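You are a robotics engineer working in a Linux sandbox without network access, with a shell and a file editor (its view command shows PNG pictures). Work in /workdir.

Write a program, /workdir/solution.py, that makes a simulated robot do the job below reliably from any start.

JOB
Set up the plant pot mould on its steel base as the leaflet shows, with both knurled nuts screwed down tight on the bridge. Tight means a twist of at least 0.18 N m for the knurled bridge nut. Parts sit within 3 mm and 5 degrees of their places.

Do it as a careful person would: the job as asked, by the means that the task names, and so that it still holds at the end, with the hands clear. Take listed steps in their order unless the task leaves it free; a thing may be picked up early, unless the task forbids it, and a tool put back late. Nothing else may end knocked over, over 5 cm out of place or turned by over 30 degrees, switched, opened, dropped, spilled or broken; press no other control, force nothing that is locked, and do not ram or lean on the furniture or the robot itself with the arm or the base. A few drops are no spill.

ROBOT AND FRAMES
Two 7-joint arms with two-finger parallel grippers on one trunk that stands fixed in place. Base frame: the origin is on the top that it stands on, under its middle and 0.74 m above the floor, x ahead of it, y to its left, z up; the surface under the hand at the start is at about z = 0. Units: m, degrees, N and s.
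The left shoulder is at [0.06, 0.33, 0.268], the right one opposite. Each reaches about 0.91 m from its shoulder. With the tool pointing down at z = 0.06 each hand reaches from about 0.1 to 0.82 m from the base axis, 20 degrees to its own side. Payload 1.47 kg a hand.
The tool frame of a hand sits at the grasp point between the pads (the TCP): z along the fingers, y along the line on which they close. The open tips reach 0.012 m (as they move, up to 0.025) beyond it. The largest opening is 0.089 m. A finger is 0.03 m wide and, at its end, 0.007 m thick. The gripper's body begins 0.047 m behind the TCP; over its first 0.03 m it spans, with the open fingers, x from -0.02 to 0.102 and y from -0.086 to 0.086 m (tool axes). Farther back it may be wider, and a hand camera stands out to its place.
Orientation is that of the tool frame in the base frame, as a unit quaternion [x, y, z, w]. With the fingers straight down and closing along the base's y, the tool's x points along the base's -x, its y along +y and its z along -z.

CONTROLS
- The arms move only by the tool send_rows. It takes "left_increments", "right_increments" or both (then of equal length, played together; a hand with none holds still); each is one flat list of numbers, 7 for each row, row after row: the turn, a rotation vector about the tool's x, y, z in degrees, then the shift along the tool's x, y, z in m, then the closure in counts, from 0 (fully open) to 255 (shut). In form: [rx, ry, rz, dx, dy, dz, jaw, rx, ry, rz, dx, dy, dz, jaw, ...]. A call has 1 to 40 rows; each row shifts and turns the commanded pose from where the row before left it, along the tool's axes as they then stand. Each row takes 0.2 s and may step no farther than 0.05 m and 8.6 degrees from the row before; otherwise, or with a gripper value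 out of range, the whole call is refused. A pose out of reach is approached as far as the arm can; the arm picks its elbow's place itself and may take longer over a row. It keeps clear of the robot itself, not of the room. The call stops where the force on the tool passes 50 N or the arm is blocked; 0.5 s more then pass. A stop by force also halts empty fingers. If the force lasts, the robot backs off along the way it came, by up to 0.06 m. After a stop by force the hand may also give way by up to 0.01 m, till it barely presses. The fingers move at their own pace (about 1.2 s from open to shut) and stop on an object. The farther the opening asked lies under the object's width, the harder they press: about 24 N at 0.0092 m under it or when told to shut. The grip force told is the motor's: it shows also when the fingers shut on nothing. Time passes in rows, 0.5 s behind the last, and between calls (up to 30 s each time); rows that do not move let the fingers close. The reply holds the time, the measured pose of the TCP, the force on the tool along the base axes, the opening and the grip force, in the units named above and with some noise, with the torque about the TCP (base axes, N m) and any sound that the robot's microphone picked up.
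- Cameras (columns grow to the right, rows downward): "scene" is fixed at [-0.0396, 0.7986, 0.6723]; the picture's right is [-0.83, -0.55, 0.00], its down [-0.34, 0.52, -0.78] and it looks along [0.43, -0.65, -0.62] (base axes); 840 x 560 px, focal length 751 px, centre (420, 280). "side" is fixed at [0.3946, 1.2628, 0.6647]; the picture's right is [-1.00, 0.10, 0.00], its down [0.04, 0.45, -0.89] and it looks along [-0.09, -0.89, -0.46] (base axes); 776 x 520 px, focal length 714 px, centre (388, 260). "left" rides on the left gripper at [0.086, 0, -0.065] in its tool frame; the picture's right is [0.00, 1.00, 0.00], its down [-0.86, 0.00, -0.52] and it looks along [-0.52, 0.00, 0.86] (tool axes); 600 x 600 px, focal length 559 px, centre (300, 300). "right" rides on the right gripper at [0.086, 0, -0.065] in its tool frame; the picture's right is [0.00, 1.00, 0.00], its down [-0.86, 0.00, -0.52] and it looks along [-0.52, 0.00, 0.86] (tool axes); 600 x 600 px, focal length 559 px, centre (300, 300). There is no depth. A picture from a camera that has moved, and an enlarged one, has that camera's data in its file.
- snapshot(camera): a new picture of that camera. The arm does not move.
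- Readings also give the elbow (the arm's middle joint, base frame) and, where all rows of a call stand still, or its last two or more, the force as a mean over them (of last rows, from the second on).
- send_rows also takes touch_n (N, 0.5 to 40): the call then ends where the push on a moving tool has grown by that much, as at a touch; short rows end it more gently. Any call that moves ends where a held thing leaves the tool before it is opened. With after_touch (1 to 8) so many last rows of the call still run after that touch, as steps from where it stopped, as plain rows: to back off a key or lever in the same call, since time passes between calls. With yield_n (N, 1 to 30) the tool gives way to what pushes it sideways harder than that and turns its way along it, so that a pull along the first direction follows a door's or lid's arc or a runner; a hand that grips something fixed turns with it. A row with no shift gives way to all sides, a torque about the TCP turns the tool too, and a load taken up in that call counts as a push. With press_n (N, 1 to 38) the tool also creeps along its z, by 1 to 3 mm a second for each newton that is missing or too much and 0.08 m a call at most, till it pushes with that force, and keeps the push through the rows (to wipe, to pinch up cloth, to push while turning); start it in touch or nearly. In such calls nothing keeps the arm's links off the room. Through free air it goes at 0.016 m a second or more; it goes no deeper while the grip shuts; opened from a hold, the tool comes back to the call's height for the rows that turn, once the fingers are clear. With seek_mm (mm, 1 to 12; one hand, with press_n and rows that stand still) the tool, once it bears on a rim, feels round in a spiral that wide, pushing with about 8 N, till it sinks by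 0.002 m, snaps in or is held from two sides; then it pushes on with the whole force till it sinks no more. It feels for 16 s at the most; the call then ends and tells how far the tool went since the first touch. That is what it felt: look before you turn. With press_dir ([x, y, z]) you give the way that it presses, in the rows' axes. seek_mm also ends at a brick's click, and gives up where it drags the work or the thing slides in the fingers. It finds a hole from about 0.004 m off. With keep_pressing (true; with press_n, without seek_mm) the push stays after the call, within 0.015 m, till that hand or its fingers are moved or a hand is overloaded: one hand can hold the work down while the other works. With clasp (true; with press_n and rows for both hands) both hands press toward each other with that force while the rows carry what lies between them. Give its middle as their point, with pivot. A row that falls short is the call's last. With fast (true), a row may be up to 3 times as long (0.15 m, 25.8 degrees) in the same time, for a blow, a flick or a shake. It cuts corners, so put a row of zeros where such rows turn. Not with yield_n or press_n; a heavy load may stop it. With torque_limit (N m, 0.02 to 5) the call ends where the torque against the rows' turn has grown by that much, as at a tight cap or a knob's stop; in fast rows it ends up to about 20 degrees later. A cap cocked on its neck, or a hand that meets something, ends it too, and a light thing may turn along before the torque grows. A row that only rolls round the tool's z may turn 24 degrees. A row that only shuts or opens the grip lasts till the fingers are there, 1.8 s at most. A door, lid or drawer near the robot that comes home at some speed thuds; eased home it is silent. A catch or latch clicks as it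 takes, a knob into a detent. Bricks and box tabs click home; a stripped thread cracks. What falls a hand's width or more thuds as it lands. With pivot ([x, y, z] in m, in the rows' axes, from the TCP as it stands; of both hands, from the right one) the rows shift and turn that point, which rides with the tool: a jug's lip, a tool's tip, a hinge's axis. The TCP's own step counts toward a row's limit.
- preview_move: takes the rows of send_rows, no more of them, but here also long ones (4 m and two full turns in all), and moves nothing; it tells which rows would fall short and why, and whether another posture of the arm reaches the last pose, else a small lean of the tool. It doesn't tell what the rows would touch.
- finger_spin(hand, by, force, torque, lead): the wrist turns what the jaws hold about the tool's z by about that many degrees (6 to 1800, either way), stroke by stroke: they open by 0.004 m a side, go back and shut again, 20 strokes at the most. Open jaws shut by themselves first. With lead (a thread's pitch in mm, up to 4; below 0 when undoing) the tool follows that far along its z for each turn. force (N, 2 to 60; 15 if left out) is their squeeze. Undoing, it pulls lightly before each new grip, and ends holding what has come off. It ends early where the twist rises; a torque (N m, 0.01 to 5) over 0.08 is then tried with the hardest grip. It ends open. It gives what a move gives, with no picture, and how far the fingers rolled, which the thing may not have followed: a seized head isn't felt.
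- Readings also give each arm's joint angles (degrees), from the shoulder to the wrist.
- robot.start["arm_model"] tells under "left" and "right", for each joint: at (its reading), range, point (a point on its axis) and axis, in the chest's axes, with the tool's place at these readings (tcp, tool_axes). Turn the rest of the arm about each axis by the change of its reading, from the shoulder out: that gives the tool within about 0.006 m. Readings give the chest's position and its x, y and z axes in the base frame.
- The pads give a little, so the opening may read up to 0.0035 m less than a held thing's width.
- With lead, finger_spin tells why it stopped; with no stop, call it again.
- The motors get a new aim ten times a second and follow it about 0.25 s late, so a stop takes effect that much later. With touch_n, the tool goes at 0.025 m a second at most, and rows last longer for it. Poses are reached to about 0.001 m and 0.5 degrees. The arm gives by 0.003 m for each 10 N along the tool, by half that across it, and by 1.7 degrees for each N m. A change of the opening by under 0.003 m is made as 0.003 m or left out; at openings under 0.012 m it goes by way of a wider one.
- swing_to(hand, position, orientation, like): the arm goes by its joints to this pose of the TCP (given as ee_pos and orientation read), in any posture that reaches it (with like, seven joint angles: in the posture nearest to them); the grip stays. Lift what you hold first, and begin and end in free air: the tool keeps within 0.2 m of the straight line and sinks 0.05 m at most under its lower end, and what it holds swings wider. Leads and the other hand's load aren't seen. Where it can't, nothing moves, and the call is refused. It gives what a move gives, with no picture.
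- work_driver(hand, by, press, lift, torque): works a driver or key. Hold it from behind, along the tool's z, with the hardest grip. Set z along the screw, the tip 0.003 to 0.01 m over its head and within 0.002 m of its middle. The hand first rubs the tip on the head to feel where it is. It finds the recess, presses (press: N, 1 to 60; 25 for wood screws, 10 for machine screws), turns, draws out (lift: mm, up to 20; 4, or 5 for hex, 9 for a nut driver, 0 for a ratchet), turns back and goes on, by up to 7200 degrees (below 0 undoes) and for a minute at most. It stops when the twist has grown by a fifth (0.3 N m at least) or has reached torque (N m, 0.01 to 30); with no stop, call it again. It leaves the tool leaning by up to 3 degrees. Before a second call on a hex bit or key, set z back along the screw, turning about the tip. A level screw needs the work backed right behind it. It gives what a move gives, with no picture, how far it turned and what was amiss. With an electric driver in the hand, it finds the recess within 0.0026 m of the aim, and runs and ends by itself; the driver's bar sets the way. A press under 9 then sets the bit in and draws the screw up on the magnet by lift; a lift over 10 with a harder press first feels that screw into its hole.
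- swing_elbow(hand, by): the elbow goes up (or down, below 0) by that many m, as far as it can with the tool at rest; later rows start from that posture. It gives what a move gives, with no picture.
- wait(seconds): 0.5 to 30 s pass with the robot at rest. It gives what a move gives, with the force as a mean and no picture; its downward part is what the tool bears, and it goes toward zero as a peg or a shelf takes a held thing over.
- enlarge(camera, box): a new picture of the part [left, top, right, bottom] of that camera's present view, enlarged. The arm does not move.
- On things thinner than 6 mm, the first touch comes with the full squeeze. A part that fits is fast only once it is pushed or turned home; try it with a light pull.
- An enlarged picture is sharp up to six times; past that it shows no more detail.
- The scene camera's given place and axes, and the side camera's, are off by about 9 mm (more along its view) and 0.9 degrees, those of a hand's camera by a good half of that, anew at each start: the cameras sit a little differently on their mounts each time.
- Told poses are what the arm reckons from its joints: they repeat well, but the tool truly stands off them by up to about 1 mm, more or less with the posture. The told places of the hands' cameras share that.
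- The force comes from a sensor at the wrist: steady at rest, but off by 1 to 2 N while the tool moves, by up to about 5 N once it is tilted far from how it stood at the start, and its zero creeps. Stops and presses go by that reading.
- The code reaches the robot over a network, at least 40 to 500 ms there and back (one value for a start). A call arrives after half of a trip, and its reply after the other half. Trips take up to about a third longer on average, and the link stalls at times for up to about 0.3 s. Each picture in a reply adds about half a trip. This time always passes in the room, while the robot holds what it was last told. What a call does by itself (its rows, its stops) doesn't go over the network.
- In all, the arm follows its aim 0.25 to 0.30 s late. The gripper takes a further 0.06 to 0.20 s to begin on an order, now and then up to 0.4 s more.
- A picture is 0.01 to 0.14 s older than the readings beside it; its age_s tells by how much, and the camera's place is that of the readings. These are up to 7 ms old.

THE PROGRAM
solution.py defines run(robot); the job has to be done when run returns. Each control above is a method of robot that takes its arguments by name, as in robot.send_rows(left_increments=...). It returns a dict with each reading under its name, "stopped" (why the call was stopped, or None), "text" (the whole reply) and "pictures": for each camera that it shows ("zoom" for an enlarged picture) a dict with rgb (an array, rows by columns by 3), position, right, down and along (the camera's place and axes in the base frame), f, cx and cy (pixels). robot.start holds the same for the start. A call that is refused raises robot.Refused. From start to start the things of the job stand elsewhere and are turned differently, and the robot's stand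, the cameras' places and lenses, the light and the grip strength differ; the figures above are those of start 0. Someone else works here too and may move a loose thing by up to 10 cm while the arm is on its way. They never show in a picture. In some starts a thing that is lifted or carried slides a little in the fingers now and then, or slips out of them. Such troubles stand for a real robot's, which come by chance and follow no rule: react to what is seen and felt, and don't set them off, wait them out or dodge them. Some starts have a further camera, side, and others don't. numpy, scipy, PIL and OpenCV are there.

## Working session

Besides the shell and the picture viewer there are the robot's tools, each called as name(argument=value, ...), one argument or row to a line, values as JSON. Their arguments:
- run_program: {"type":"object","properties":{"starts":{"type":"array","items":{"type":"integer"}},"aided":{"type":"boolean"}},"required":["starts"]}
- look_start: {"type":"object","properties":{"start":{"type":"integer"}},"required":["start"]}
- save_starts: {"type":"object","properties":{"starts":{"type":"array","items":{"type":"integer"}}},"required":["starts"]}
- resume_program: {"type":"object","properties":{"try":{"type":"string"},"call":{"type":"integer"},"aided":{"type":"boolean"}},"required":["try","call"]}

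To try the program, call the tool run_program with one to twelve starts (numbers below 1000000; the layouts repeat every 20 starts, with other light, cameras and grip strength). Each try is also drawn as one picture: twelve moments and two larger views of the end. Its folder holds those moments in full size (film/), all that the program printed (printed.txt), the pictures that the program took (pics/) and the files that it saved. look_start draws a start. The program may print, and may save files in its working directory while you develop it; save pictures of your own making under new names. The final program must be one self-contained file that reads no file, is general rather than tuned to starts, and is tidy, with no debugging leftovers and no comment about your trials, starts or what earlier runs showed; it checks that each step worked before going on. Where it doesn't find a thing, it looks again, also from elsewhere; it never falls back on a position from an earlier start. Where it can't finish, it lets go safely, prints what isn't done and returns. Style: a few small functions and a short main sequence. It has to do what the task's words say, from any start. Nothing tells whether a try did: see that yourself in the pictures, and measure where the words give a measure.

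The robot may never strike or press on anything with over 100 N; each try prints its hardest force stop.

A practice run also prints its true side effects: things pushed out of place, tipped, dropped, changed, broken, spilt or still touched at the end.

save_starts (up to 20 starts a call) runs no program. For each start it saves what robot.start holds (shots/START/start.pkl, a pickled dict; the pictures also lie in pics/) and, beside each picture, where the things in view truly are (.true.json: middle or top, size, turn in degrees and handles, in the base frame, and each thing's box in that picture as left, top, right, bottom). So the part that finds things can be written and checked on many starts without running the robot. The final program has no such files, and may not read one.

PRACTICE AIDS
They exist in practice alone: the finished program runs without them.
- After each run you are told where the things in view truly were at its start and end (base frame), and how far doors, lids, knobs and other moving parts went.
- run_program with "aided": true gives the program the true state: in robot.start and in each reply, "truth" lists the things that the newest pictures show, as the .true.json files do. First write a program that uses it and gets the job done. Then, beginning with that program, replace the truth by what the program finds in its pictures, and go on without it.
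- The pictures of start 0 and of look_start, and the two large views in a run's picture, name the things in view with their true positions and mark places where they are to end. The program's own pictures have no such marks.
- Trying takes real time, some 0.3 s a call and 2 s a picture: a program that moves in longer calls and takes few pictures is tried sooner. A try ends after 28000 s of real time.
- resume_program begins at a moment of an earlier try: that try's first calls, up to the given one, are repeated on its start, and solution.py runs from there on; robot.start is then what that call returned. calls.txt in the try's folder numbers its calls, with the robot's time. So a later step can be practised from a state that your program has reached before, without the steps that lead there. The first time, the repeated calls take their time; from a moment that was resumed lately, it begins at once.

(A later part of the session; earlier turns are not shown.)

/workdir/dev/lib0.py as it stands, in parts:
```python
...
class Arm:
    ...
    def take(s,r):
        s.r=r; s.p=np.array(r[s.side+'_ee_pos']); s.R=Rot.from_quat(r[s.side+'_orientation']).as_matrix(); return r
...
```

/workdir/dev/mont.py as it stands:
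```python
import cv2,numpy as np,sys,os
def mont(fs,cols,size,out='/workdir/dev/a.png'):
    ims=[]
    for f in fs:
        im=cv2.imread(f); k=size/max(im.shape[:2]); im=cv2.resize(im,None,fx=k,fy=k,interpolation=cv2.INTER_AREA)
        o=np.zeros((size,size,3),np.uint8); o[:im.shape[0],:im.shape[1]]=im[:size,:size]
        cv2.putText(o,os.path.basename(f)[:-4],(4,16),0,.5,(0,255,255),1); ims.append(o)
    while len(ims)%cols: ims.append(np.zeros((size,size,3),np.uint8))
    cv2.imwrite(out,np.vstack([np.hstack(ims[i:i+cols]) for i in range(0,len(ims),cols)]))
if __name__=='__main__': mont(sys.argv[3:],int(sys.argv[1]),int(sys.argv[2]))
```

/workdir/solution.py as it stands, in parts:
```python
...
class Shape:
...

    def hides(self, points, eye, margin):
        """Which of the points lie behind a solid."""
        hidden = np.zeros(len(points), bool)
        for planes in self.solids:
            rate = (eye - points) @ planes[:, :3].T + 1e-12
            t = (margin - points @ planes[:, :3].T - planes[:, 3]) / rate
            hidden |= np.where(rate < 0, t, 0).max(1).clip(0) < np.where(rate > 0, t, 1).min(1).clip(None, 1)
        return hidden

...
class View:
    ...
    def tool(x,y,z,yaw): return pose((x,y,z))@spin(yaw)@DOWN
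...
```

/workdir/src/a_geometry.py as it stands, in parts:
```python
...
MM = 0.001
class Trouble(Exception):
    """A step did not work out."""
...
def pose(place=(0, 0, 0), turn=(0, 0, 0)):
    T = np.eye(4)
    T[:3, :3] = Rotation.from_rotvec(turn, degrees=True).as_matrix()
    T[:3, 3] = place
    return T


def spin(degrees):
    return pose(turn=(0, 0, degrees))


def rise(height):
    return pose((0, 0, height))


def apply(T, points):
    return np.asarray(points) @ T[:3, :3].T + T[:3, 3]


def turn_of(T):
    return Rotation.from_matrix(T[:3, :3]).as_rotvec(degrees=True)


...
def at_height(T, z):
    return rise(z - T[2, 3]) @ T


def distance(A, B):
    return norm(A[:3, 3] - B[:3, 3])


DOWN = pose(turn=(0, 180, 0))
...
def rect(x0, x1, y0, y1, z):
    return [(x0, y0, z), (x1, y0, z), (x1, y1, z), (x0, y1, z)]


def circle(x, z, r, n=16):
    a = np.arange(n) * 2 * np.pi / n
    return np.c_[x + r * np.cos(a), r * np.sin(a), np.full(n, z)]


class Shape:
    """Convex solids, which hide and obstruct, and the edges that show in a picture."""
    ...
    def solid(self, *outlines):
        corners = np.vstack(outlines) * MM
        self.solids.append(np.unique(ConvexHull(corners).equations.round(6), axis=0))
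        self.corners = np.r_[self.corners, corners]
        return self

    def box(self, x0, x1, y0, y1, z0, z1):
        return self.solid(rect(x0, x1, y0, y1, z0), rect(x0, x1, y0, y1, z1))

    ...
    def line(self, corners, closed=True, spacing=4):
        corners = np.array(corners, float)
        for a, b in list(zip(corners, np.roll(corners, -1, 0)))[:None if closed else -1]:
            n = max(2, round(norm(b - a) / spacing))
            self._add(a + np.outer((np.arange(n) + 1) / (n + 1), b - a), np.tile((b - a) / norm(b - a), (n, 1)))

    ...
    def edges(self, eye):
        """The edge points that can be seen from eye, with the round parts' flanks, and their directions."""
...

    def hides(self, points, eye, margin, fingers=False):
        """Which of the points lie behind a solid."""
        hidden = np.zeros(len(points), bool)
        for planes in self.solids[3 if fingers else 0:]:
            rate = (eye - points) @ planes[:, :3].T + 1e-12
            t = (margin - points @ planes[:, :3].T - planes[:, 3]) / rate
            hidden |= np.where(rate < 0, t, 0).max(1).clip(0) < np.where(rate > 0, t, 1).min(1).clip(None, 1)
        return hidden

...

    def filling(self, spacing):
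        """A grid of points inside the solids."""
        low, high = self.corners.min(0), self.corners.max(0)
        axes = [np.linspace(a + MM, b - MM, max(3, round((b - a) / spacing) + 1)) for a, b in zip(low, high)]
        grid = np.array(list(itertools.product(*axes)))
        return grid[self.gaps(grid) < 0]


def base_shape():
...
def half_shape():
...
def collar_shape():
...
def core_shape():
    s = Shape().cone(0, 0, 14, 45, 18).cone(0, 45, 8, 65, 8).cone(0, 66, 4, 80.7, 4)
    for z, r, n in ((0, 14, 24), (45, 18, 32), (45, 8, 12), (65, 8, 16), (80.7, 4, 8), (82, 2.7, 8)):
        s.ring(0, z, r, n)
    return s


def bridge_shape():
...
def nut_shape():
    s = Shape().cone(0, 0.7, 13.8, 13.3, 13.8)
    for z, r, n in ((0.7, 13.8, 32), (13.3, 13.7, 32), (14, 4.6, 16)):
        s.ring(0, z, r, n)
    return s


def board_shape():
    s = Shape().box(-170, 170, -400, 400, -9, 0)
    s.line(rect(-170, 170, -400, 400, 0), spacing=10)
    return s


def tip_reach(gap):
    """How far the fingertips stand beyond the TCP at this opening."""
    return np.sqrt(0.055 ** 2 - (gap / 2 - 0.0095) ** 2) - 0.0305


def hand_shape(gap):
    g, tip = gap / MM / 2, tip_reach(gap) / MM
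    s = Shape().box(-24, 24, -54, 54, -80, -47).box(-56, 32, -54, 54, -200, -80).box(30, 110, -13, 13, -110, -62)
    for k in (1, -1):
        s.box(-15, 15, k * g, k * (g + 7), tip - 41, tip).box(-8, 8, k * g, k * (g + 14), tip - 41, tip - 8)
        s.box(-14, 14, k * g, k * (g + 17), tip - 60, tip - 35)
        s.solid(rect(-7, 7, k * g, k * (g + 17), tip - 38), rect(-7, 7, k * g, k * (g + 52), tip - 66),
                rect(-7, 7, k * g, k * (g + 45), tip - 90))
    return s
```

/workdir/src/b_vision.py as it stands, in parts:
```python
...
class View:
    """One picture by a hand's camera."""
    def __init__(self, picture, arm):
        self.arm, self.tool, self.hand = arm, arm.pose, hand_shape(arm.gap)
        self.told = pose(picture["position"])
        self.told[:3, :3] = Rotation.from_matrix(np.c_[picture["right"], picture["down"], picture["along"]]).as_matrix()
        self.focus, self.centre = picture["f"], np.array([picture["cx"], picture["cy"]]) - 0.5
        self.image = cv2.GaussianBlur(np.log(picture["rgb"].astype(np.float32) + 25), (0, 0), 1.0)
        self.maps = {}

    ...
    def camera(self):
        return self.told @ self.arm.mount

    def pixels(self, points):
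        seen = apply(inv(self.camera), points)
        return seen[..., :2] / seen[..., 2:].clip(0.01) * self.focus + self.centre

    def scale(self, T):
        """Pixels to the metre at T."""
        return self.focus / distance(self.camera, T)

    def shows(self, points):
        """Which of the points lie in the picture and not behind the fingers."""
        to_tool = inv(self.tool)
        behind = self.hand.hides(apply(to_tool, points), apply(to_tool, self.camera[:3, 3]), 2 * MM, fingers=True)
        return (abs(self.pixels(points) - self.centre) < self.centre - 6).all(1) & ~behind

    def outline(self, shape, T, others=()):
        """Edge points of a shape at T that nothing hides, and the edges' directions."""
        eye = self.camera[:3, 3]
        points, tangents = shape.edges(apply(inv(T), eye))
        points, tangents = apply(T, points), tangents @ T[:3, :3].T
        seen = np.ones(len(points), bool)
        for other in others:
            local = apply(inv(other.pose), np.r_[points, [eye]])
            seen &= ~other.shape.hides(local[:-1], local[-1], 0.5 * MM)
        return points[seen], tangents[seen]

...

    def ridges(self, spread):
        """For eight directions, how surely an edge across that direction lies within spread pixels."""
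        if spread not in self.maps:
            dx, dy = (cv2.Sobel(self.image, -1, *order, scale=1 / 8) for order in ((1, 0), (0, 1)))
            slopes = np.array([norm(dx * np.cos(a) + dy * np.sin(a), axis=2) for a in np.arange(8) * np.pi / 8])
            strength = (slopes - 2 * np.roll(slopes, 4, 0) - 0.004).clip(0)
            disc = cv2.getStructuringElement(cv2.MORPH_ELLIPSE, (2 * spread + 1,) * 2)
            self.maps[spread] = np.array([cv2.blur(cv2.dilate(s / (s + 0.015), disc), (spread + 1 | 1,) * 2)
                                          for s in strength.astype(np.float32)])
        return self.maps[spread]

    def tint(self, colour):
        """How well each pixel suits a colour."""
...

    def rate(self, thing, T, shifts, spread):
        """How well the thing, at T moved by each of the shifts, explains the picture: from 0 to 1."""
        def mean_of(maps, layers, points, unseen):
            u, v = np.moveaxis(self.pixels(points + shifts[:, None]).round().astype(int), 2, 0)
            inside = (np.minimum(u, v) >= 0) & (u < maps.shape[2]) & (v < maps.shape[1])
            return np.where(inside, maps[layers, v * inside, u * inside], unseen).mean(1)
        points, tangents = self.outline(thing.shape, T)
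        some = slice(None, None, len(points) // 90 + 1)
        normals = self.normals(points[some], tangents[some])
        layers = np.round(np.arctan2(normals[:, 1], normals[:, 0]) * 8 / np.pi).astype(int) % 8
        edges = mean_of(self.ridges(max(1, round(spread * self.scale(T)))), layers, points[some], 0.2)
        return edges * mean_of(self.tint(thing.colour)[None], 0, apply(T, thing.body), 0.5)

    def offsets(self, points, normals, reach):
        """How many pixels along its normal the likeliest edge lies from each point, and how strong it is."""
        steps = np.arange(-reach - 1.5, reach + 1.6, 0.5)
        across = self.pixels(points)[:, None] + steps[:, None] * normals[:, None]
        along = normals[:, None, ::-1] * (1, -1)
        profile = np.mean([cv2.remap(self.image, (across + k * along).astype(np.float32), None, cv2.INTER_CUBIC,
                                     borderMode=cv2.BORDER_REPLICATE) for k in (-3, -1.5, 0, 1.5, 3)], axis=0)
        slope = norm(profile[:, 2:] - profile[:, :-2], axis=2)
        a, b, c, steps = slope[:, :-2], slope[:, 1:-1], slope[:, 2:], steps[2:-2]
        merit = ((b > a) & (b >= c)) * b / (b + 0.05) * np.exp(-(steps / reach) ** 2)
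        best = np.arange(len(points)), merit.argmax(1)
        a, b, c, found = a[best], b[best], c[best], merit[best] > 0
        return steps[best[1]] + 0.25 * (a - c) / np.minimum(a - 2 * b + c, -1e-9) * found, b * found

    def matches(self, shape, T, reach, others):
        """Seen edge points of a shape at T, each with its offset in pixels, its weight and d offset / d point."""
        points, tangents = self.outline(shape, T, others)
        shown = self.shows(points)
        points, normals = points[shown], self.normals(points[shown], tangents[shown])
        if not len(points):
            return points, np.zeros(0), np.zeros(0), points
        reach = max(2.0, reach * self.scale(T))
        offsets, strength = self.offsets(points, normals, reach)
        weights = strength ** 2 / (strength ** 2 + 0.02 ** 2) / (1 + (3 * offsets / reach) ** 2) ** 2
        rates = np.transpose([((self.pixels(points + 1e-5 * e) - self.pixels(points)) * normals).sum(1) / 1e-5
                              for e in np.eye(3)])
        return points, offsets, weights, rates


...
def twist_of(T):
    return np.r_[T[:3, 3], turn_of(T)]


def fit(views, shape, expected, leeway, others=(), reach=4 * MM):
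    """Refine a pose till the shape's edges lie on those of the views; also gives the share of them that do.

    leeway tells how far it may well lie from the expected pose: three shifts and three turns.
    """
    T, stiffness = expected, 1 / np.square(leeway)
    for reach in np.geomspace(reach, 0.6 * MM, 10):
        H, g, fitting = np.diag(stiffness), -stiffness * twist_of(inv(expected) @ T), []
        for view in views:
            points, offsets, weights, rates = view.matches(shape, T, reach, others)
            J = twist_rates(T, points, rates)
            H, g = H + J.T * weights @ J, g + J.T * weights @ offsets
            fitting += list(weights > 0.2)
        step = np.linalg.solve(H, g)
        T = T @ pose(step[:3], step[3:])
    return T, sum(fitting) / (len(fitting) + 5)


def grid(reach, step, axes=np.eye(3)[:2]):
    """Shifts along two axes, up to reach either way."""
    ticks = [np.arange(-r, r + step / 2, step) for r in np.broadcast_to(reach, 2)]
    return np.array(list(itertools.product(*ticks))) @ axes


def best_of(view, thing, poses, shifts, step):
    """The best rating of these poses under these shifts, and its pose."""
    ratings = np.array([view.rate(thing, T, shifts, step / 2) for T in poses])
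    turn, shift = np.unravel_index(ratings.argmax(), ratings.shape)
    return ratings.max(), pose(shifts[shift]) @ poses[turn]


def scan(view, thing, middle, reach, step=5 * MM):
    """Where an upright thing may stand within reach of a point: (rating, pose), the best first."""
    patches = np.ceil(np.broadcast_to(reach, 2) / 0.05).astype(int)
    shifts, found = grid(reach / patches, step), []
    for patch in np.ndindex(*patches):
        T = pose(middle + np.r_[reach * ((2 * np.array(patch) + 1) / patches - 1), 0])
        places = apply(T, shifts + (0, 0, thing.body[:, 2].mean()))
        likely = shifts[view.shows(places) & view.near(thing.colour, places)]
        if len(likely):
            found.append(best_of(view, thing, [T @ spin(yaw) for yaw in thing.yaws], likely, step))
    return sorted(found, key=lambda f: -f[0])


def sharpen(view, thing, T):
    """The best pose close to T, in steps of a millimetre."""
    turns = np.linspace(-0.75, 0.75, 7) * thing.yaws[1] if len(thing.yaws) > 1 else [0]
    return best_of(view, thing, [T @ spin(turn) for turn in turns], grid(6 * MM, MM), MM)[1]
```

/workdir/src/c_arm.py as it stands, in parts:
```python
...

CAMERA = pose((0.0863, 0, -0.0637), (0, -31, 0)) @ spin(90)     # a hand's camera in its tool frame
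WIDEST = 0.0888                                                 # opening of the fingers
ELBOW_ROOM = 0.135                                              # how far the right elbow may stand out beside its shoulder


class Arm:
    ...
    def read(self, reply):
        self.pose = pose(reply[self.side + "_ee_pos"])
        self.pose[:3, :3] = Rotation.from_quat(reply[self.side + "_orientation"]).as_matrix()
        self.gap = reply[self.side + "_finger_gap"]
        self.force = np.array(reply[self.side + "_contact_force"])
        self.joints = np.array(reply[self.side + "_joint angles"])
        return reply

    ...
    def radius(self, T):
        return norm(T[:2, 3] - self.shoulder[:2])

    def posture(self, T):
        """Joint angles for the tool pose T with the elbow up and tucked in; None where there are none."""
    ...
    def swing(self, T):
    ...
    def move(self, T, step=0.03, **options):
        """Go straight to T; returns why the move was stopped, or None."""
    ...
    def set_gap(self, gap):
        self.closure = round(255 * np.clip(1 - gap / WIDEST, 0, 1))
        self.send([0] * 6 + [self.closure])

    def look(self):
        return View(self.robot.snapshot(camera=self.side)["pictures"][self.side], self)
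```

View /workdir/dev/a.png

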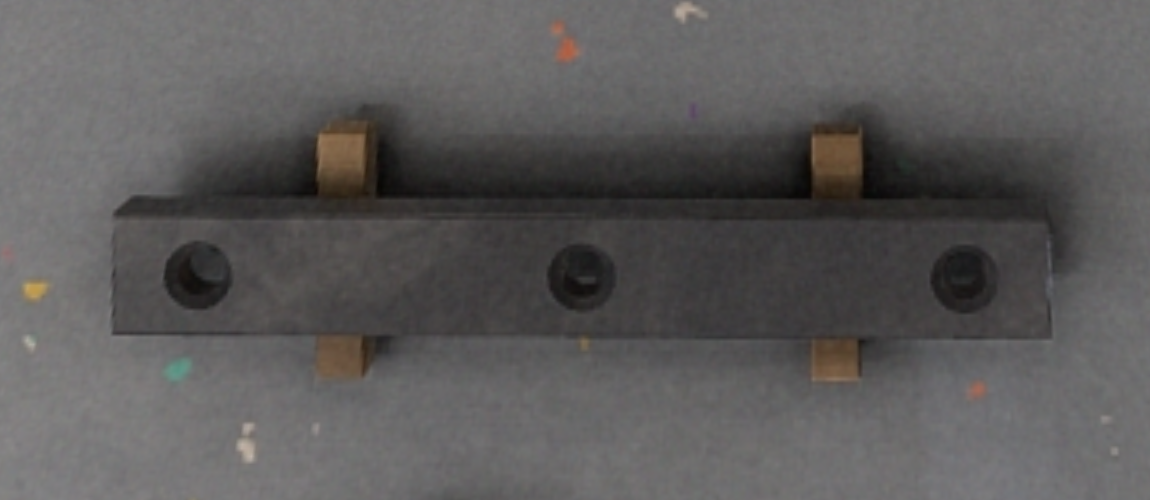

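```bash
cd /workdir && python3 - <<'E'
s=open('src/a_geometry.py').read()
s=s.replace('''    T[:3, :3] = Rotation.from_rotvec(turn, degrees=True).as_matrix()
''','''    T[:3, :3] = cv2.Rodrigues(np.radians(np.array(turn, float)))[0]
''')
s=s.replace('''def distance(A, B):''','''def upright(T):
    return pose(T[:3, 3]) @ spin(np.degrees(np.arctan2(T[1, 0] - T[0, 1], T[0, 0] + T[1, 1])))


def distance(A, B):''')
s=s.replace('''    s = Shape().box(-170, 170, -400, 400, -9, 0)
    s.line(rect(-170, 170, -400, 400, 0), spacing=10)
    return s
''','''    """The board's top, with the bridge's two rests and the room that the leaflet behind it may take."""
    s = Shape().box(65, 115, 45, 55, 0, 10).box(65, 115, -55, -45, 0, 10)
    s.solid(rect(180, 210, -300, 400, -9), rect(375, 405, -300, 400, 260))
    s.line(rect(-170, 170, -400, 400, 0), spacing=15)
    return s
''')
s=s.replace('''    def hides(self, points, eye, margin, fingers=False):
        """Which of the points lie behind a solid."""
        hidden = np.zeros(len(points), bool)
        for planes in self.solids[3 if fingers else 0:]:
''','''    def hides(self, points, eye, margin):
        """Which of the points lie behind a solid."""
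        hidden = np.zeros(len(points), bool)
        for planes in self.solids:
''')
s=s.replace('''def hand_shape(gap):
    g, tip = gap / MM / 2, tip_reach(gap) / MM
    s = Shape().box(-24, 24, -54, 54, -80, -47).box(-56, 32, -54, 54, -200, -80).box(30, 110, -13, 13, -110, -62)
''','''def fingers_shape(gap):
    s, g, tip = Shape(), gap / MM / 2, tip_reach(gap) / MM
''')
s+='''

def hand_shape(gap):
    """The fingers, the gripper's body and its camera."""
    s = fingers_shape(gap).box(-24, 24, -54, 54, -80, -47).box(-56, 32, -54, 54, -200, -80)
    return s.box(30, 110, -13, 13, -110, -62)
'''
s=s.replace('''    def filling(self, spacing):''','''    def cover(self, other, T):
        """Take on the solids of another shape, which stands at T in this one's frame."""
        self.solids += [planes @ inv(T) for planes in other.solids]
        self.corners = np.r_[self.corners, apply(T, other.corners)]

    def filling(self, spacing):''')
open('src/a_geometry.py','w').write(s)

s=open('src/b_vision.py').read()
s=s.replace("self.arm, self.tool, self.hand = arm, arm.pose, hand_shape(arm.gap)","self.arm, self.tool, self.fingers = arm, arm.pose, fingers_shape(arm.gap)")
s=s.replace("self.hand.hides(apply(to_tool, points), apply(to_tool, self.camera[:3, 3]), 2 * MM, fingers=True)","self.fingers.hides(apply(to_tool, points), apply(to_tool, self.camera[:3, 3]), MM)")
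a=s.index('    def outline('); b=s.index('    def ridges(')
s=s[:a]+'''    def outline(self, shape, T, others=None):
        """Edge points of a shape at T and the edges' normals in the picture; given the other things, only those seen."""
        eye = self.camera[:3, 3]
        points, tangents = shape.edges(apply(inv(T), eye))
        points, tangents = apply(T, points), tangents @ T[:3, :3].T
        if others is not None:
            seen = self.shows(points)
            for other in others:
                seen &= ~other.shape.hides(apply(inv(other.pose), points), apply(inv(other.pose), eye), -0.3 * MM)
            points, tangents = points[seen], tangents[seen]
        along = self.pixels(points + tangents * MM) - self.pixels(points)
        return points, along[:, ::-1] * (1, -1) / (norm(along, axis=1, keepdims=True) + 1e-9)

'''+s[b:]
a=s.index('    def rate('); b=s.index('    def offsets(')
s=s[:a]+'''    def rate(self, thing, T, shifts, spread, others=None):
        """How well the thing, at T moved by each of the shifts, explains the picture: from 0 to 1."""
        def mean_of(maps, layers, points, unseen):
            u, v = np.moveaxis(self.pixels(points + shifts[:, None]).round().astype(int), 2, 0)
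            inside = (np.minimum(u, v) >= 0) & (u < maps.shape[2]) & (v < maps.shape[1])
            return np.where(inside, maps[layers, v * inside, u * inside], unseen).sum(1) / (len(points) + 1)
        points, normals = self.outline(thing.shape, T, others)
        some = slice(None, None, len(points) // 90 + 1)
        layers = np.round(np.arctan2(normals[some, 1], normals[some, 0]) * 8 / np.pi).astype(int) % 8
        rating = mean_of(self.ridges(max(1, round(spread * self.scale(T)))), layers, points[some], 0.2)
        if others is None:
            rating *= mean_of(self.tint(thing.colour)[None], 0, apply(T, thing.body), 0.5)
        return rating

'''+s[b:]
s=s.replace('''        points, tangents = self.outline(shape, T, others)
        shown = self.shows(points)
        points, normals = points[shown], self.normals(points[shown], tangents[shown])
''','''        points, normals = self.outline(shape, T, others)
''')
s=s.replace('''def best_of(view, thing, poses, shifts, step):''','''def best_of(views, thing, poses, shifts, step, others=None):''')
s=s.replace("np.array([view.rate(thing, T, shifts, step / 2) for T in poses])","np.array([sum(view.rate(thing, T, shifts, step / 2, others) for view in views) for T in poses])")
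s=s.replace("best_of(view, thing, [T @ spin(yaw)","best_of([view], thing, [T @ spin(yaw)")
s=s.replace("def sharpen(view, thing, T):","def sharpen(view, thing, T, others):")
s=s.replace("best_of(view, thing, [T @ spin(turn) for turn in turns], grid(6 * MM, MM), MM)[1]","best_of([view], thing, [T @ spin(turn) for turn in turns], grid(6 * MM, MM), MM, others)[1]")
s=s.replace("others=(), reach=4 * MM)","others=(), reach=2 * MM)")
open('src/b_vision.py','w').write(s)

s=open('src/c_arm.py').read()
s=s.replace('''CAMERA = pose((0.0863, 0, -0.0637), (0, -31, 0)) @ spin(90)     # a hand's camera in its tool frame
WIDEST = 0.0888                                                 # opening of the fingers
ELBOW_ROOM = 0.135                                              # how far the right elbow may stand out beside its shoulder
''','''WIDEST = 0.0888         # opening of the fingers
ELBOW_ROOM = 0.135      # how far the right elbow may stand out beside its shoulder, toward the wall
TRAVEL = 0.27           # height of the TCP between places
''')
s+='''
    def over(self, radius, bearing, height):
        """The tool's pose at a radius and bearing from the shoulder, with the camera on the far side."""
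        return pose((*self.shoulder[:2], 0)) @ spin(bearing) @ pose((radius, 0, height)) @ spin(180) @ DOWN

    def lift(self):
        """Go straight up to where nothing is in the way."""
        if self.aim[2, 3] < TRAVEL - 0.02:
            self.move(at_height(self.aim, TRAVEL), step=0.02)

    def lower(self, T, step=0.02, touch=8):
        """Go to T by feel; returns by how much a touch kept the tool short of it."""
        return distance(self.pose, T) * 0 if not self.move(T, step, touch_n=touch) else distance(self.pose, T)
'''
open('src/c_arm.py','w').write(s)
E
cat > src/d_task.py <<'E'


# ---------------------------------------------------------------- the parts

BOARD = 0.009           # the board's thickness
ROUND = range(0, 360, 30)


class Thing:
    """What a thing looks like, and how it is held: fingertips' place (mm), width (mm) and the hand's yaws."""

    def __init__(self, name, shape, colour, yaws, spot=(0, 0, 0), width=30, holds=(), level=BOARD):
        self.name, self.shape, self.colour, self.yaws, self.level = name, shape, colour, yaws, level
        self.width, self.pose = width * MM, None
        self.grasps = [pose(np.array(spot) * MM) @ rise(tip_reach(self.width)) @ spin(yaw) @ DOWN for yaw in holds]
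        self.opening = min(self.width + 14 * MM, WIDEST)
        body = shape.filling(8 * MM)
        self.body = body[::len(body) // 30 + 1]
        self.cloud = np.r_[shape.corners, shape.filling(15 * MM if len(body) > 5000 else 5 * MM)]

    @property
    def top(self):
        return apply(self.pose, self.shape.corners)[:, 2].max()


def the_parts():
    """The loose parts in the leaflet's order."""
    def half():
        return Thing("half", half_shape(), "pink", range(0, 360, 10), (0, 20, 36), 58, (90, 270))

    def nut():
        return Thing("nut", nut_shape(), "brass", [0], (0, 0, 2.5), 28, ROUND)
    return [half(), half(),
            Thing("collar", collar_shape(), "blue", range(0, 180, 6), (0, 0, 3), 82, (0, 180)),
            Thing("core", core_shape(), "white", [0], (0, 0, 48), 16, ROUND),
            Thing("bridge", bridge_shape(), "dark", range(0, 180, 4), (0, 0, 1), 24, (0, 180), BOARD + 0.01),
            nut(), nut()]


def the_seats():
    """For each kind of part its seats on the base, each as the poses that are all the same to it."""
    def seat(x, z, yaws):
        return [pose((x * MM, 0, z * MM)) @ spin(yaw) for yaw in yaws]
    return {"half": [seat(0, 8, [0]), seat(0, 8, [180])], "collar": [seat(0, 40, (0, 180))],
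            "core": [seat(0, 20, ROUND)], "bridge": [seat(0, 87, (0, 180))],
            "nut": [seat(75, 106.7, ROUND), seat(-75, 106.7, ROUND)]}


# The offsets from its seat (mm) at which a part's aim is checked on its way in.
WAY_IN = {"half": [(0, 4, 66), (0, 3, 10)], "collar": [(0, 0, 32)], "core": [(0, 0, 52), (0, 0, 15)],
          "bridge": [(0, 0, 27)], "nut": [(0, 0, 25), (0, 0, 7)]}


# ---------------------------------------------------------------- the work place

class Bench:
    """The two arms and where everything stands."""

    def __init__(self, robot):
        self.robot, self.arms = robot, [Arm(robot, "left"), Arm(robot, "right")]
        self.board = Thing("board", board_shape(), "grey", [0])
        self.base = Thing("base", base_shape(), "grey", range(0, 180, 4), (0, 0, 11.5), 10, (45, 135, 225, 315))
        self.loose, self.seats = the_parts(), the_seats()
        self.columns = np.vstack([circle(0, z, r, 32) * MM + (*arm.shoulder[:2], 0) for arm in self.arms
                                  for z, r in [(z, 65 if z < 200 else 125) for z in range(0, 350, 20)]])

    def others(self, thing):
        return [t for t in [self.base] + self.loose if t is not thing and t.pose is not None]

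    def obstacles(self, thing):
        return np.vstack([apply(t.pose, t.cloud) for t in self.others(thing) + [self.board]] + [self.columns])

    def park(self, arm, room_for=None):
        """Stand an arm aside: the left one turns outward unless the other has to come close to its foot."""
        outward = arm.side == "left" and (room_for is None or arm.radius(room_for) > 0.29)
        T = arm.over(0.37, 35, 0.33) if outward else arm.over(0.45 if arm.side == "left" else 0.37, 0, 0.33)
        if distance(arm.aim, T) > 0.01:
            arm.lift()
            arm.swing(T)

    def go_above(self, arm, T, height=TRAVEL):
        self.park(self.arms[arm is self.arms[0]], T)
        arm.lift()
        arm.swing(at_height(T, height))

    def overview(self, arm, turn=0):
        """Pictures of this arm's side of the work place."""
        for y in (0.42, 0.18) if arm.side == "left" else (-0.15, 0.06):
            self.go_above(arm, pose((0.47, y, 0)) @ spin(180 + turn) @ DOWN, 0.33)
            yield arm.look()

    def settle(self, view, thing, T):
        """The pose near T that suits the view best, and whether it suits well enough."""
        others = self.others(thing)
        T = sharpen(view, thing, T, others)
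        T, share = fit([view], thing.shape, T, [3 * MM, 3 * MM, 1.5 * MM, 0.5, 0.5, 3], others)
        return T, share * view.colour_share(thing, T, others)

    def find(self, thing, views, middle, reach):
        """Search the views for a thing within reach of a point, away from the other things."""
        found = [(rating, T, view) for view in views for rating, T in scan(view, thing, (*middle, thing.level), reach)
                 if all(distance(T, other.pose) > 0.025 for other in self.others(thing))]
        found = sorted(found, key=lambda f: -f[0])[:4]
        tried = [(*self.settle(view, thing, T), rating) for rating, T, view in found if rating > 0.4]
        T, quality, _ = max(tried, key=lambda t: t[1] * t[2], default=(None, 0, 0))
        if quality < 0.4:
            raise Trouble(f"the {thing.name} can't be seen")
        thing.pose = T

    def locate(self, arm, thing):
        """Look at a thing; returns the view."""
        view = arm.look()
        T, quality = self.settle(view, thing, thing.pose)
        if quality < 0.4:
            self.find(thing, [view], thing.pose[:2, 3], 0.13)
        else:
            thing.pose = T
        return view

    def calibrate(self, arm):
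        """Learn how a camera truly sits: seen from three sides, a part's mean place lies on the tool's axis."""
        part = self.loose[2 if arm.side == "left" else 0]
        view = next(self.overview(arm))
        self.find(part, [view], (0.38, view.tool[1, 3]), 0.2)
        x, y = part.pose[:2, 3] - arm.shoulder[:2]
        middle = arm.over(max(np.hypot(x, y), 0.25), np.degrees(np.arctan2(y, x)), 0)
        seen, true, views = [], [], []
        for height, yaws in ((0.3, (-120, 0, 120)), (0.15, (120, 0, -120))):
            for yaw in yaws:
                self.park(self.arms[arm is self.arms[0]], middle)
                arm.swing(at_height(middle @ spin(yaw), height))
                view = arm.look()
                self.find(part, [view], middle[:2, 3], 0.05)
                for _ in range(2):
                    part.pose = fit([view], part.shape, part.pose, [0.02, 0.02, 0.02, 2, 2, 5], reach=MM)[0]
                views.append((view, inv(view.camera) @ part.pose))
                seen.append(views[-1][1][:3, 3])
            true += [apply(inv(view.told), (*np.mean([v.tool[:2, 3] for v, _ in views[-3:]], axis=0), BOARD))
                     for view, _ in views[-3:]]
        seen, true = (np.reshape(points, (2, 3, 3)).mean(1) for points in (seen, true))
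        axis = np.cross(*(np.diff(points, axis=0)[0] / norm(np.diff(points, axis=0)) for points in (seen, true)))
        arm.mount = pose(true[1], np.degrees(axis)) @ pose(-seen[1])
        places = np.array([(view.camera @ T)[:3, 3] for view, T in views])
        print(arm.side, "mount", twist_of(arm.mount) * (1000, 1000, 1000, 1, 1, 1), "spread", np.ptp(places, axis=0) * 1000)
        part.pose = None
        if np.ptp(places[:, :2], axis=0).max() > 3 * MM:
            raise Trouble(f"the {arm.side} camera's pictures disagree")

    def survey(self):
        views = [view for arm in self.arms for view in self.overview(arm)]
        if self.board.pose is None:
            middle = pose((0.35, 0.1, BOARD))
            T = best_of(views, self.board, [middle @ spin(a) for a in range(-6, 7, 2)], grid((0.08, 0.2), 0.008), 0.008)[1]
            self.board.pose = fit(views, self.board.shape, T, [0.01, 0.01, MM, 0.1, 0.1, 2], reach=8 * MM)[0]
        for thing in self.loose:
            thing.pose = None
        for thing in [self.base] + self.loose:
            self.find(thing, views, self.board.pose[:2, 3], np.array([0.19, 0.42]))

    def burden(self, arm, T, thing):
        """How awkward it is to hold a thing at the tool pose T; infinite where it can't be done."""
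        joints = arm.posture(T) if 0.21 < arm.radius(T) < 0.675 else None
        if joints is None or arm.posture(at_height(T, TRAVEL)) is None:
            return np.inf
        room = hand_shape(thing.opening).gaps(apply(inv(T), self.obstacles(thing))).min()
        squeeze = np.inf if room < MM else 4 * max(0, 1 - room / 0.012)
        return ((arm.radius(T) - 0.42) / 0.2) ** 2 + (joints[6] / 140) ** 4 + squeeze

    def best_seat(self, arm, part, grasp):
        """The least awkward free seat for a part held like this: (burden, seat's number, pose on the base)."""
        rolls = (0, 75, 150) if part.name == "nut" else (0,)
        return min(((max(self.burden(arm, self.base.pose @ T @ grasp @ spin(roll), part) for roll in rolls), n, T)
                    for n, seat in enumerate(self.seats[part.name]) for T in seat), key=lambda option: option[0])

    def plan(self, part):
        """The arm and grasp that suit both picking the part up and, if there is one such, seating it."""
        options = []
        for arm in self.arms:
            seating = None
            for grasp in part.grasps:
                picking = self.burden(arm, part.pose @ grasp, part)
                if picking < np.inf and part is not self.base and (seating is None or len(part.yaws) > 1):
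                    seating = min(self.best_seat(arm, part, grasp)[0], 100)
                options.append((picking + (seating or 0), arm, grasp))
        burden, arm, grasp = min(options, key=lambda option: option[0])
        if burden == np.inf:
            raise Trouble(f"no hand can get at the {part.name}")
        return arm, grasp

    def grip(self, part):
        """Close a hand on a part; returns the arm and the tool's pose in the part's frame."""
        arm, grasp = self.plan(part)
        self.go_above(arm, part.pose @ grasp)
        arm.set_gap(part.opening)
        for height in (part.top + 0.035, None):
            before = part.pose
            self.locate(arm, part)
            if distance(before, part.pose) > 0.008:
                raise Trouble(f"the {part.name} has been moved")
            T = upright(part.pose) @ grasp
            if arm.lower(at_height(T, height) if height else T) > 2 * MM:
                raise Trouble(f"the hand met something on its way to the {part.name}")
        arm.set_gap(0)
        if abs(arm.gap - part.width) > 4 * MM:
            raise Trouble(f"the fingers missed the {part.name}")
        return arm, inv(part.pose) @ arm.pose

    def free_spot(self, thing, suits):
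        """The nearest pose on the board that suits and leaves the thing room."""
        obstacles = self.obstacles(thing)
        spots = [pose(apply(self.board.pose, shift) - thing.pose[:3, 3]) @ upright(thing.pose)
                 for shift in grid((0.1, 0.3), 0.01)]
        for T in sorted(spots, key=lambda T: distance(T, thing.pose)):
            if suits(T) and thing.shape.gaps(apply(inv(T), obstacles)).min() > 0.012:
                return T
        raise Trouble(f"there is no room for the {thing.name}")

    def draw_base_near(self):
        """Slide the base to where it stands flat on the board and both hands reach it."""
        base, obstacles = self.base, self.obstacles(self.base)

        def handy(T, spare=0.0):
            return T[0, 3] > self.board.pose[0, 3] - 0.12 + spare and all(
                0.255 + spare < arm.radius(T) < 0.61 - spare for arm in self.arms)

        def open_way(T):
            steps = np.linspace(T[:3, 3], base.pose[:3, 3], 8)
            gaps = [base.shape.gaps(apply(inv(pose(p - T[:3, 3]) @ T), obstacles)).min() for p in steps]
            return min(gaps) > min(0.005, gaps[-1] - MM)
        if not handy(base.pose):
            goal = self.free_spot(base, lambda T: handy(T, 0.02) and open_way(T))
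            arm, _ = self.grip(base)
            arm.move(pose((goal - base.pose)[:3, 3]) @ arm.aim, step=0.005)
            arm.set_gap(base.opening)
            base.pose = goal
            arm.lift()
            self.locate(arm, base)
            if not handy(base.pose):
                raise Trouble("the base didn't follow the hand")

    def check_hold(self, view, part, grasp):
        """See how a part now lies in the fingers; returns the tool's pose in the part's frame."""
        if abs(view.arm.gap - part.width) > 4 * MM:
            raise Trouble(f"the {part.name} has slipped out of the fingers")
        T = view.tool @ inv(grasp)
        T, share = fit([view], part.shape, T, [MM, MM, MM, 1, 1, 1], reach=3 * MM)
        part.pose = T
        return inv(T) @ view.tool

    def mount(self, part):
        arm, grasp = self.grip(part)
        arm.lift()
        burden, number, seat = self.best_seat(arm, part, grasp)
        if burden == np.inf:
            raise Trouble("relay needed")
        self.go_above(arm, self.base.pose @ seat @ grasp)
        for offset in WAY_IN[part.name] + [None]:
            part.pose = arm.pose @ inv(grasp)
            view = self.locate(arm, self.base)
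            grasp = self.check_hold(view, part, grasp)
            if offset:
                short = arm.lower(self.base.pose @ seat @ pose(np.array(offset) * MM) @ grasp)
                if short:
                    raise Trouble(f"the {part.name} met something on its way")
        arm.lower(self.base.pose @ seat @ rise(WAY_IN[part.name][-1][2] * MM - 2 * MM) @ grasp)
        arm.lower(self.base.pose @ seat @ rise(-3 * MM) @ grasp, step=0.002, touch=6)
        error = inv(self.base.pose @ seat) @ arm.pose @ inv(grasp)
        print(part.name, "in", (twist_of(error) * (1000, 1000, 1000, 1, 1, 1)).round(1), arm.force)
        if error[2, 3] > 3 * MM:
            raise Trouble(f"the {part.name} doesn't go in")
        if part.name == "nut":
            self.screw(arm)
            seat = rise(-7.7 * MM) @ seat
        arm.set_gap(part.opening)
        arm.move(rise(0.04) @ arm.aim, step=0.008)
        part.pose = self.base.pose @ seat
        self.locate(arm, part)
        print(part.name, "sits", (twist_of(inv(self.base.pose @ seat) @ part.pose) * (1000, 1000, 1000, 1, 1, 1)).round(1))
        self.base.shape.cover(part.shape, seat)
        self.base.cloud = np.r_[self.base.cloud, apply(seat, part.cloud)]
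        self.loose.remove(part)
        del self.seats[part.name][number]
        arm.lift()

    def screw(self, arm):
        for _ in range(4):
            reply = arm.read(self.robot.finger_spin(hand=arm.side, by=1200, force=15, torque=0.3, lead=1.25))
            arm.aim = arm.pose
            print([line for line in reply["text"].splitlines() if line.startswith(("fingers", "stro", "stop"))], arm.pose[:3, 3])
            if "twist" in reply["text"]:
                return
        raise Trouble("the nut doesn't come tight")


def run(robot):
    bench = Bench(robot)
    try:
        for arm in bench.arms:
            bench.calibrate(arm)
        bench.survey()
        bench.draw_base_near()
        while bench.loose:
            bench.mount(bench.loose[0])
    except Trouble as why:
        print("Not done:", why)
E
python3 - <<'E'
s=open('/workdir/src/b_vision.py').read()
s=s.replace('''    def offsets(self''','''    def colour_share(self, thing, T, others):
        """How much of what should be seen of a thing at T has its colour."""
        points, eye = apply(T, thing.body), self.camera[:3, 3]
        seen = self.shows(points)
        for other in others:
            seen &= ~other.shape.hides(apply(inv(other.pose), points), apply(inv(other.pose), eye), 0)
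        u, v = self.pixels(points[seen]).astype(int).T
        return min(1, (self.tint(thing.colour)[v, u].sum() + 1) / (0.6 * len(u) + 1))

    def offsets(self''')
s=s.replace("T = pose(middle + np.r_[reach","T = pose(middle + np.r_[reach").replace("pose(middle + np.r_","pose(np.array(middle) + np.r_")
open('/workdir/src/b_vision.py','w').write(s)
s=open('/workdir/src/c_arm.py').read()
s=s.replace("return distance(self.pose, T) * 0 if not self.move(T, step, touch_n=touch) else distance(self.pose, T)","return distance(self.pose, T) if self.move(T, step, touch_n=touch) else 0")
open('/workdir/src/c_arm.py','w').write(s)
E
cat > src/z_dev.py <<'E'


# ---- dev logging
import pickle as _pk, time as _time
np.set_printoptions(precision=2, suppress=True, linewidth=200)
_LOG = open("log.txt", "w")
_state = {"n": 0, "clock": 0, "t0": _time.time()}
_print = print
def _log(*a):
    _print(f"[{_state['clock']:.0f}s {_time.time() - _state['t0']:.0f}r]", *a, file=_LOG, flush=True)
def print(*a):
    _log("##", *a); _print(*a)
_K = np.array([1000, 1000, 1000, 1, 1, 1])
def _f(T):
    u = upright(T)
    return f"{(T[:3, 3] * 1000).round(1)} yaw {turn_of(u)[2]:.1f} tilt {turn_of(T @ inv(u))[:2].round(2)}"
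_vi = View.__init__
def _vinit(self, picture, arm):
    _vi(self, picture, arm); _state["n"] += 1; self.n = _state["n"]; self.rgb = picture["rgb"]; self.im = self.rgb[:, :, ::-1].copy(); self.k = 0
    _log(f"view {self.n} {arm.side} tool {_f(arm.pose @ DOWN)} gap {arm.gap * 1000:.1f}")
    _pk.dump(dict(picture={k: v for k, v in picture.items() if k != "rgb"}, png=cv2.imencode(".png", self.im)[1], tool=arm.pose, gap=arm.gap, side=arm.side, mount=arm.mount), open(f"v{self.n:03d}.pkl", "wb"))
View.__init__ = _vinit
_fit = fit
def fit(views, shape, expected, leeway, others=(), reach=2 * MM):
    T, share = _fit(views, shape, expected, leeway, others, reach)
    v = views[-1]
    P, off, w, _ = v.matches(shape, T, 0.6 * MM, others)
    col = [(0, 255, 0), (0, 255, 255), (255, 255, 0), (255, 0, 255)][v.k % 4]; v.k += 1
    for u, wi in zip(v.pixels(P), w):
        cv2.circle(v.im, tuple((u * 16).round().astype(int)), 20, col if wi > 0.2 else (0, 0, 255), -1, cv2.LINE_AA, 4)
    cv2.imwrite(f"v{v.n:03d}.jpg", v.im)
    _log(f"   fit v{v.n} n={len(shape.points)} {_f(T)} share {share:.2f} of {len(P)} moved {twist_of(inv(expected) @ T) * _K}")
    return T, share
_read = Arm.read
def _rd(self, reply):
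    _read(self, reply); _state["clock"] = reply["clock"]
    extra = [l for l in reply["text"].splitlines() if not l.startswith(("clock", "left_", "right_", "chest")) and "joints allow" not in l]
    _log(f"  {self.side} at {_f(self.pose @ DOWN)} F {self.force} gap {self.gap * 1000:.1f} J7 {self.joints[6]:.0f} {str(extra)[:260] if extra else ''}")
    return reply
Arm.read = _rd
E
cat > build.sh <<'E'
#!/bin/bash
cd /workdir
cat src/a_geometry.py src/b_vision.py src/c_arm.py src/d_task.py > solution.py
if [ "$1" != final ]; then cat src/z_dev.py >> solution.py; fi
if [ -n "$2" ]; then cat "$2" >> solution.py; fi
python3 -m py_compile solution.py && wc -l solution.py
E
chmod +x build.sh && ./build.sh
```

```text
887 solution.py
```

run_program(
  starts=[0],
)

```text
start 0: the program ran to its end; ended at 25 s after 13 calls; force stops 0; side effects: none; picture: runs/008_start0/film.png
truly, at the start (base frame, m): steel mould base middle [0.275, 0.098, 0.063], turned 58.0 degrees; silicone mould half middle [0.279, 0.306, 0.037], turned -70.0 degrees; silicone mould half middle [0.279, -0.074, 0.037], turned 75.0 degrees; clamping collar middle [0.428, 0.457, 0.017], turned -61.0 degrees; pot core middle [0.311, -0.212, 0.05], turned 171.0 degrees; core bridge middle [0.429, 0.116, 0.025], turned -90.0 degrees; knurled bridge nut middle [0.435, -0.072, 0.016], turned -55.0 degrees; knurled bridge nut middle [0.406, -0.202, 0.016], turned -175.0 degrees; pot mould work board middle [0.339, 0.116, 0.01], turned -90.0 degrees; pot mould leaflet middle [0.624, 0.116, 0.133], turned -90.0 degrees
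truly, at the end (base frame, m): steel mould base middle [0.275, 0.098, 0.063], turned 58.0 degrees; silicone mould half middle [0.279, 0.306, 0.037], turned -70.0 degrees; silicone mould half middle [0.279, -0.074, 0.037], turned 75.0 degrees; clamping collar middle [0.428, 0.457, 0.017], turned -61.0 degrees; pot core middle [0.311, -0.212, 0.05], turned 171.0 degrees; core bridge middle [0.429, 0.116, 0.025], turned -90.0 degrees; knurled bridge nut middle [0.435, -0.072, 0.016], turned -55.0 degrees; knurled bridge nut middle [0.406, -0.202, 0.016], turned -175.0 degrees; pot mould work board middle [0.339, 0.116, 0.01], turned -90.0 degrees; pot mould leaflet middle [0.624, 0.116, 0.133], turned -90.0 degrees
Not done: the collar can't be seen
```

```bash
cd /workdir; ls runs/008_start0; cut -c1-220 runs/008_start0/log.txt; python3 dev/mont.py 3 600 runs/008_start0/v*.jpg
```

```text
calls.txt
film
film.png
log.txt
pics
printed.txt
solution.py
v001.jpg
v001.pkl
v002.jpg
v002.pkl
v003.jpg
v003.pkl
v004.jpg
v004.pkl
v005.jpg
v005.pkl
v006.jpg
v006.pkl
[0s 0r]   left at [383.   80.7 341. ] yaw 0.1 tilt [0.11 0.11] F [0. 0. 0.] gap 88.8 J7 -141 
[0s 0r]   right at [ 418.6 -198.1  288.1] yaw 0.0 tilt [-0.11 -0.  ] F [0. 0. 0.] gap 88.8 J7 -147 
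[4s 4r]   right at [ 429.7 -330.6  329.7] yaw -179.9 tilt [ 0.   -0.11] F [ 0.1  0.4 -0.2] gap 88.8 J7 0 
[7s 7r]   left at [469.8 420.3 330.5] yaw 180.0 tilt [-0.23  0.  ] F [-0.5  0.7 -0.2] gap 88.8 J7 -12 
[7s 8r] view 1 left tool [469.8 420.3 330.5] yaw 180.0 tilt [-0.23  0.  ] gap 88.8
[7s 9r]    fit v1 n=340 [422.1 455.4   5.5] yaw 119.3 tilt [ 0.08 -0.44] share 0.47 of 248 moved [ 0.01 -0.14 -3.47 -0.42  0.14 -0.74]
[12s 14r]   left at [422.  455.5 299.9] yaw -41.0 tilt [-0. -0.] F [-0.2  0.2 -0.2] gap 88.8 J7 120 
[12s 14r] view 2 left tool [422.  455.5 299.9] yaw -41.0 tilt [-0. -0.] gap 88.8
[12s 15r]    fit v2 n=340 [431.5 456.8   6. ] yaw 119.1 tilt [-0.17  0.06] share 0.46 of 264 moved [-0.73 -0.07 -2.97  0.13  0.12  0.65]
[12s 15r]    fit v2 n=340 [431.8 456.1   4.1] yaw 119.1 tilt [-1.75  0.3 ] share 0.57 of 249 moved [-0.71  0.06 -1.93  0.97  1.26 -0.09]
[12s 15r]    fit v2 n=340 [431.8 456.    3.9] yaw 119.1 tilt [-2.14  0.38] share 0.58 of 249 moved [-0.08  0.02 -0.2   0.26  0.3   0.02]
[15s 19r]   left at [421.9 455.5 299.7] yaw -161.1 tilt [-0.04  0.23] F [ 0.   0.  -0.2] gap 88.8 J7 0 
[15s 20r] view 3 left tool [421.9 455.5 299.7] yaw -161.1 tilt [-0.04  0.23] gap 88.8
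[15s 20r]    fit v3 n=340 [424.4 453.2   5.7] yaw 119.2 tilt [ 0.1  -0.21] share 0.43 of 247 moved [-0.27 -0.13 -3.32 -0.23  0.01  0.71]
[15s 20r]    fit v3 n=340 [424.1 453.3   4.4] yaw 119.1 tilt [ 0.54 -0.44] share 0.42 of 247 moved [ 0.17  0.17 -1.27 -0.41 -0.27 -0.07]
[15s 20r]    fit v3 n=340 [424.1 453.3   4.4] yaw 119.1 tilt [ 0.68 -0.45] share 0.41 of 247 moved [ 0.02 -0.02  0.01 -0.08 -0.12 -0.03]
[19s 23r]   left at [421.6 455.4 299.7] yaw 79.1 tilt [-0.16  0.02] F [ 0.1  0.  -0.3] gap 88.8 J7 -119 
[19s 24r] view 4 left tool [421.6 455.4 299.7] yaw 79.1 tilt [-0.16  0.02] gap 88.8
[19s 25r]    fit v4 n=340 [425.6 461.5   6.3] yaw 119.2 tilt [ 0.06 -0.16] share 0.44 of 249 moved [-0.11 -0.43 -2.75 -0.17  0.02  0.71]
[19s 25r]    fit v4 n=340 [425.9 462.    3.3] yaw 119.0 tilt [-0.1  -0.52] share 0.46 of 249 moved [ 0.34 -0.52 -3.   -0.24  0.31 -0.18]
[19s 25r]    fit v4 n=340 [425.9 462.    2.7] yaw 119.0 tilt [-1.04 -0.31] share 0.49 of 249 moved [-0.06 -0.02 -0.51  0.64  0.73 -0.04]
[21s 27r]   left at [422.3 455.3 149.8] yaw 79.3 tilt [-0.07  0.09] F [ 0.3  0.1 -0.1] gap 88.8 J7 -119 
[21s 28r] view 5 left tool [422.3 455.3 149.8] yaw 79.3 tilt [-0.07  0.09] gap 88.8
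[21s 29r]    fit v5 n=340 [427.2 461.1   6. ] yaw 118.3 tilt [-0.51 -0.42] share 0.44 of 247 moved [ 0.59 -0.46 -3.02 -0.13  0.65 -0.17]
[21s 29r]    fit v5 n=340 [427.2 461.3   5.3] yaw 118.5 tilt [-0.76 -1.34] share 0.52 of 247 moved [ 0.18 -0.04 -0.67 -0.69  0.66  0.17]
[21s 29r]    fit v5 n=340 [427.  461.3   5.1] yaw 118.8 tilt [-0.66 -0.94] share 0.55 of 247 moved [ 0.13  0.13 -0.25  0.3  -0.29  0.3 ]
[25s 33r]   left at [422.3 455.6 149.8] yaw -161.1 tilt [-0.02  0.11] F [0.  0.1 0.3] gap 88.8 J7 -0 
[25s 34r] view 6 left tool [422.3 455.6 149.8] yaw -161.1 tilt [-0.02  0.11] gap 88.8
[25s 34r]    fit v6 n=340 [428.5 453.6   9.8] yaw 117.6 tilt [ 0.41 -0.06] share 0.36 of 247 moved [ 0.01 -0.43  0.78 -0.24 -0.33 -0.89]
[25s 34r] ## Not done: the collar can't be seen
```

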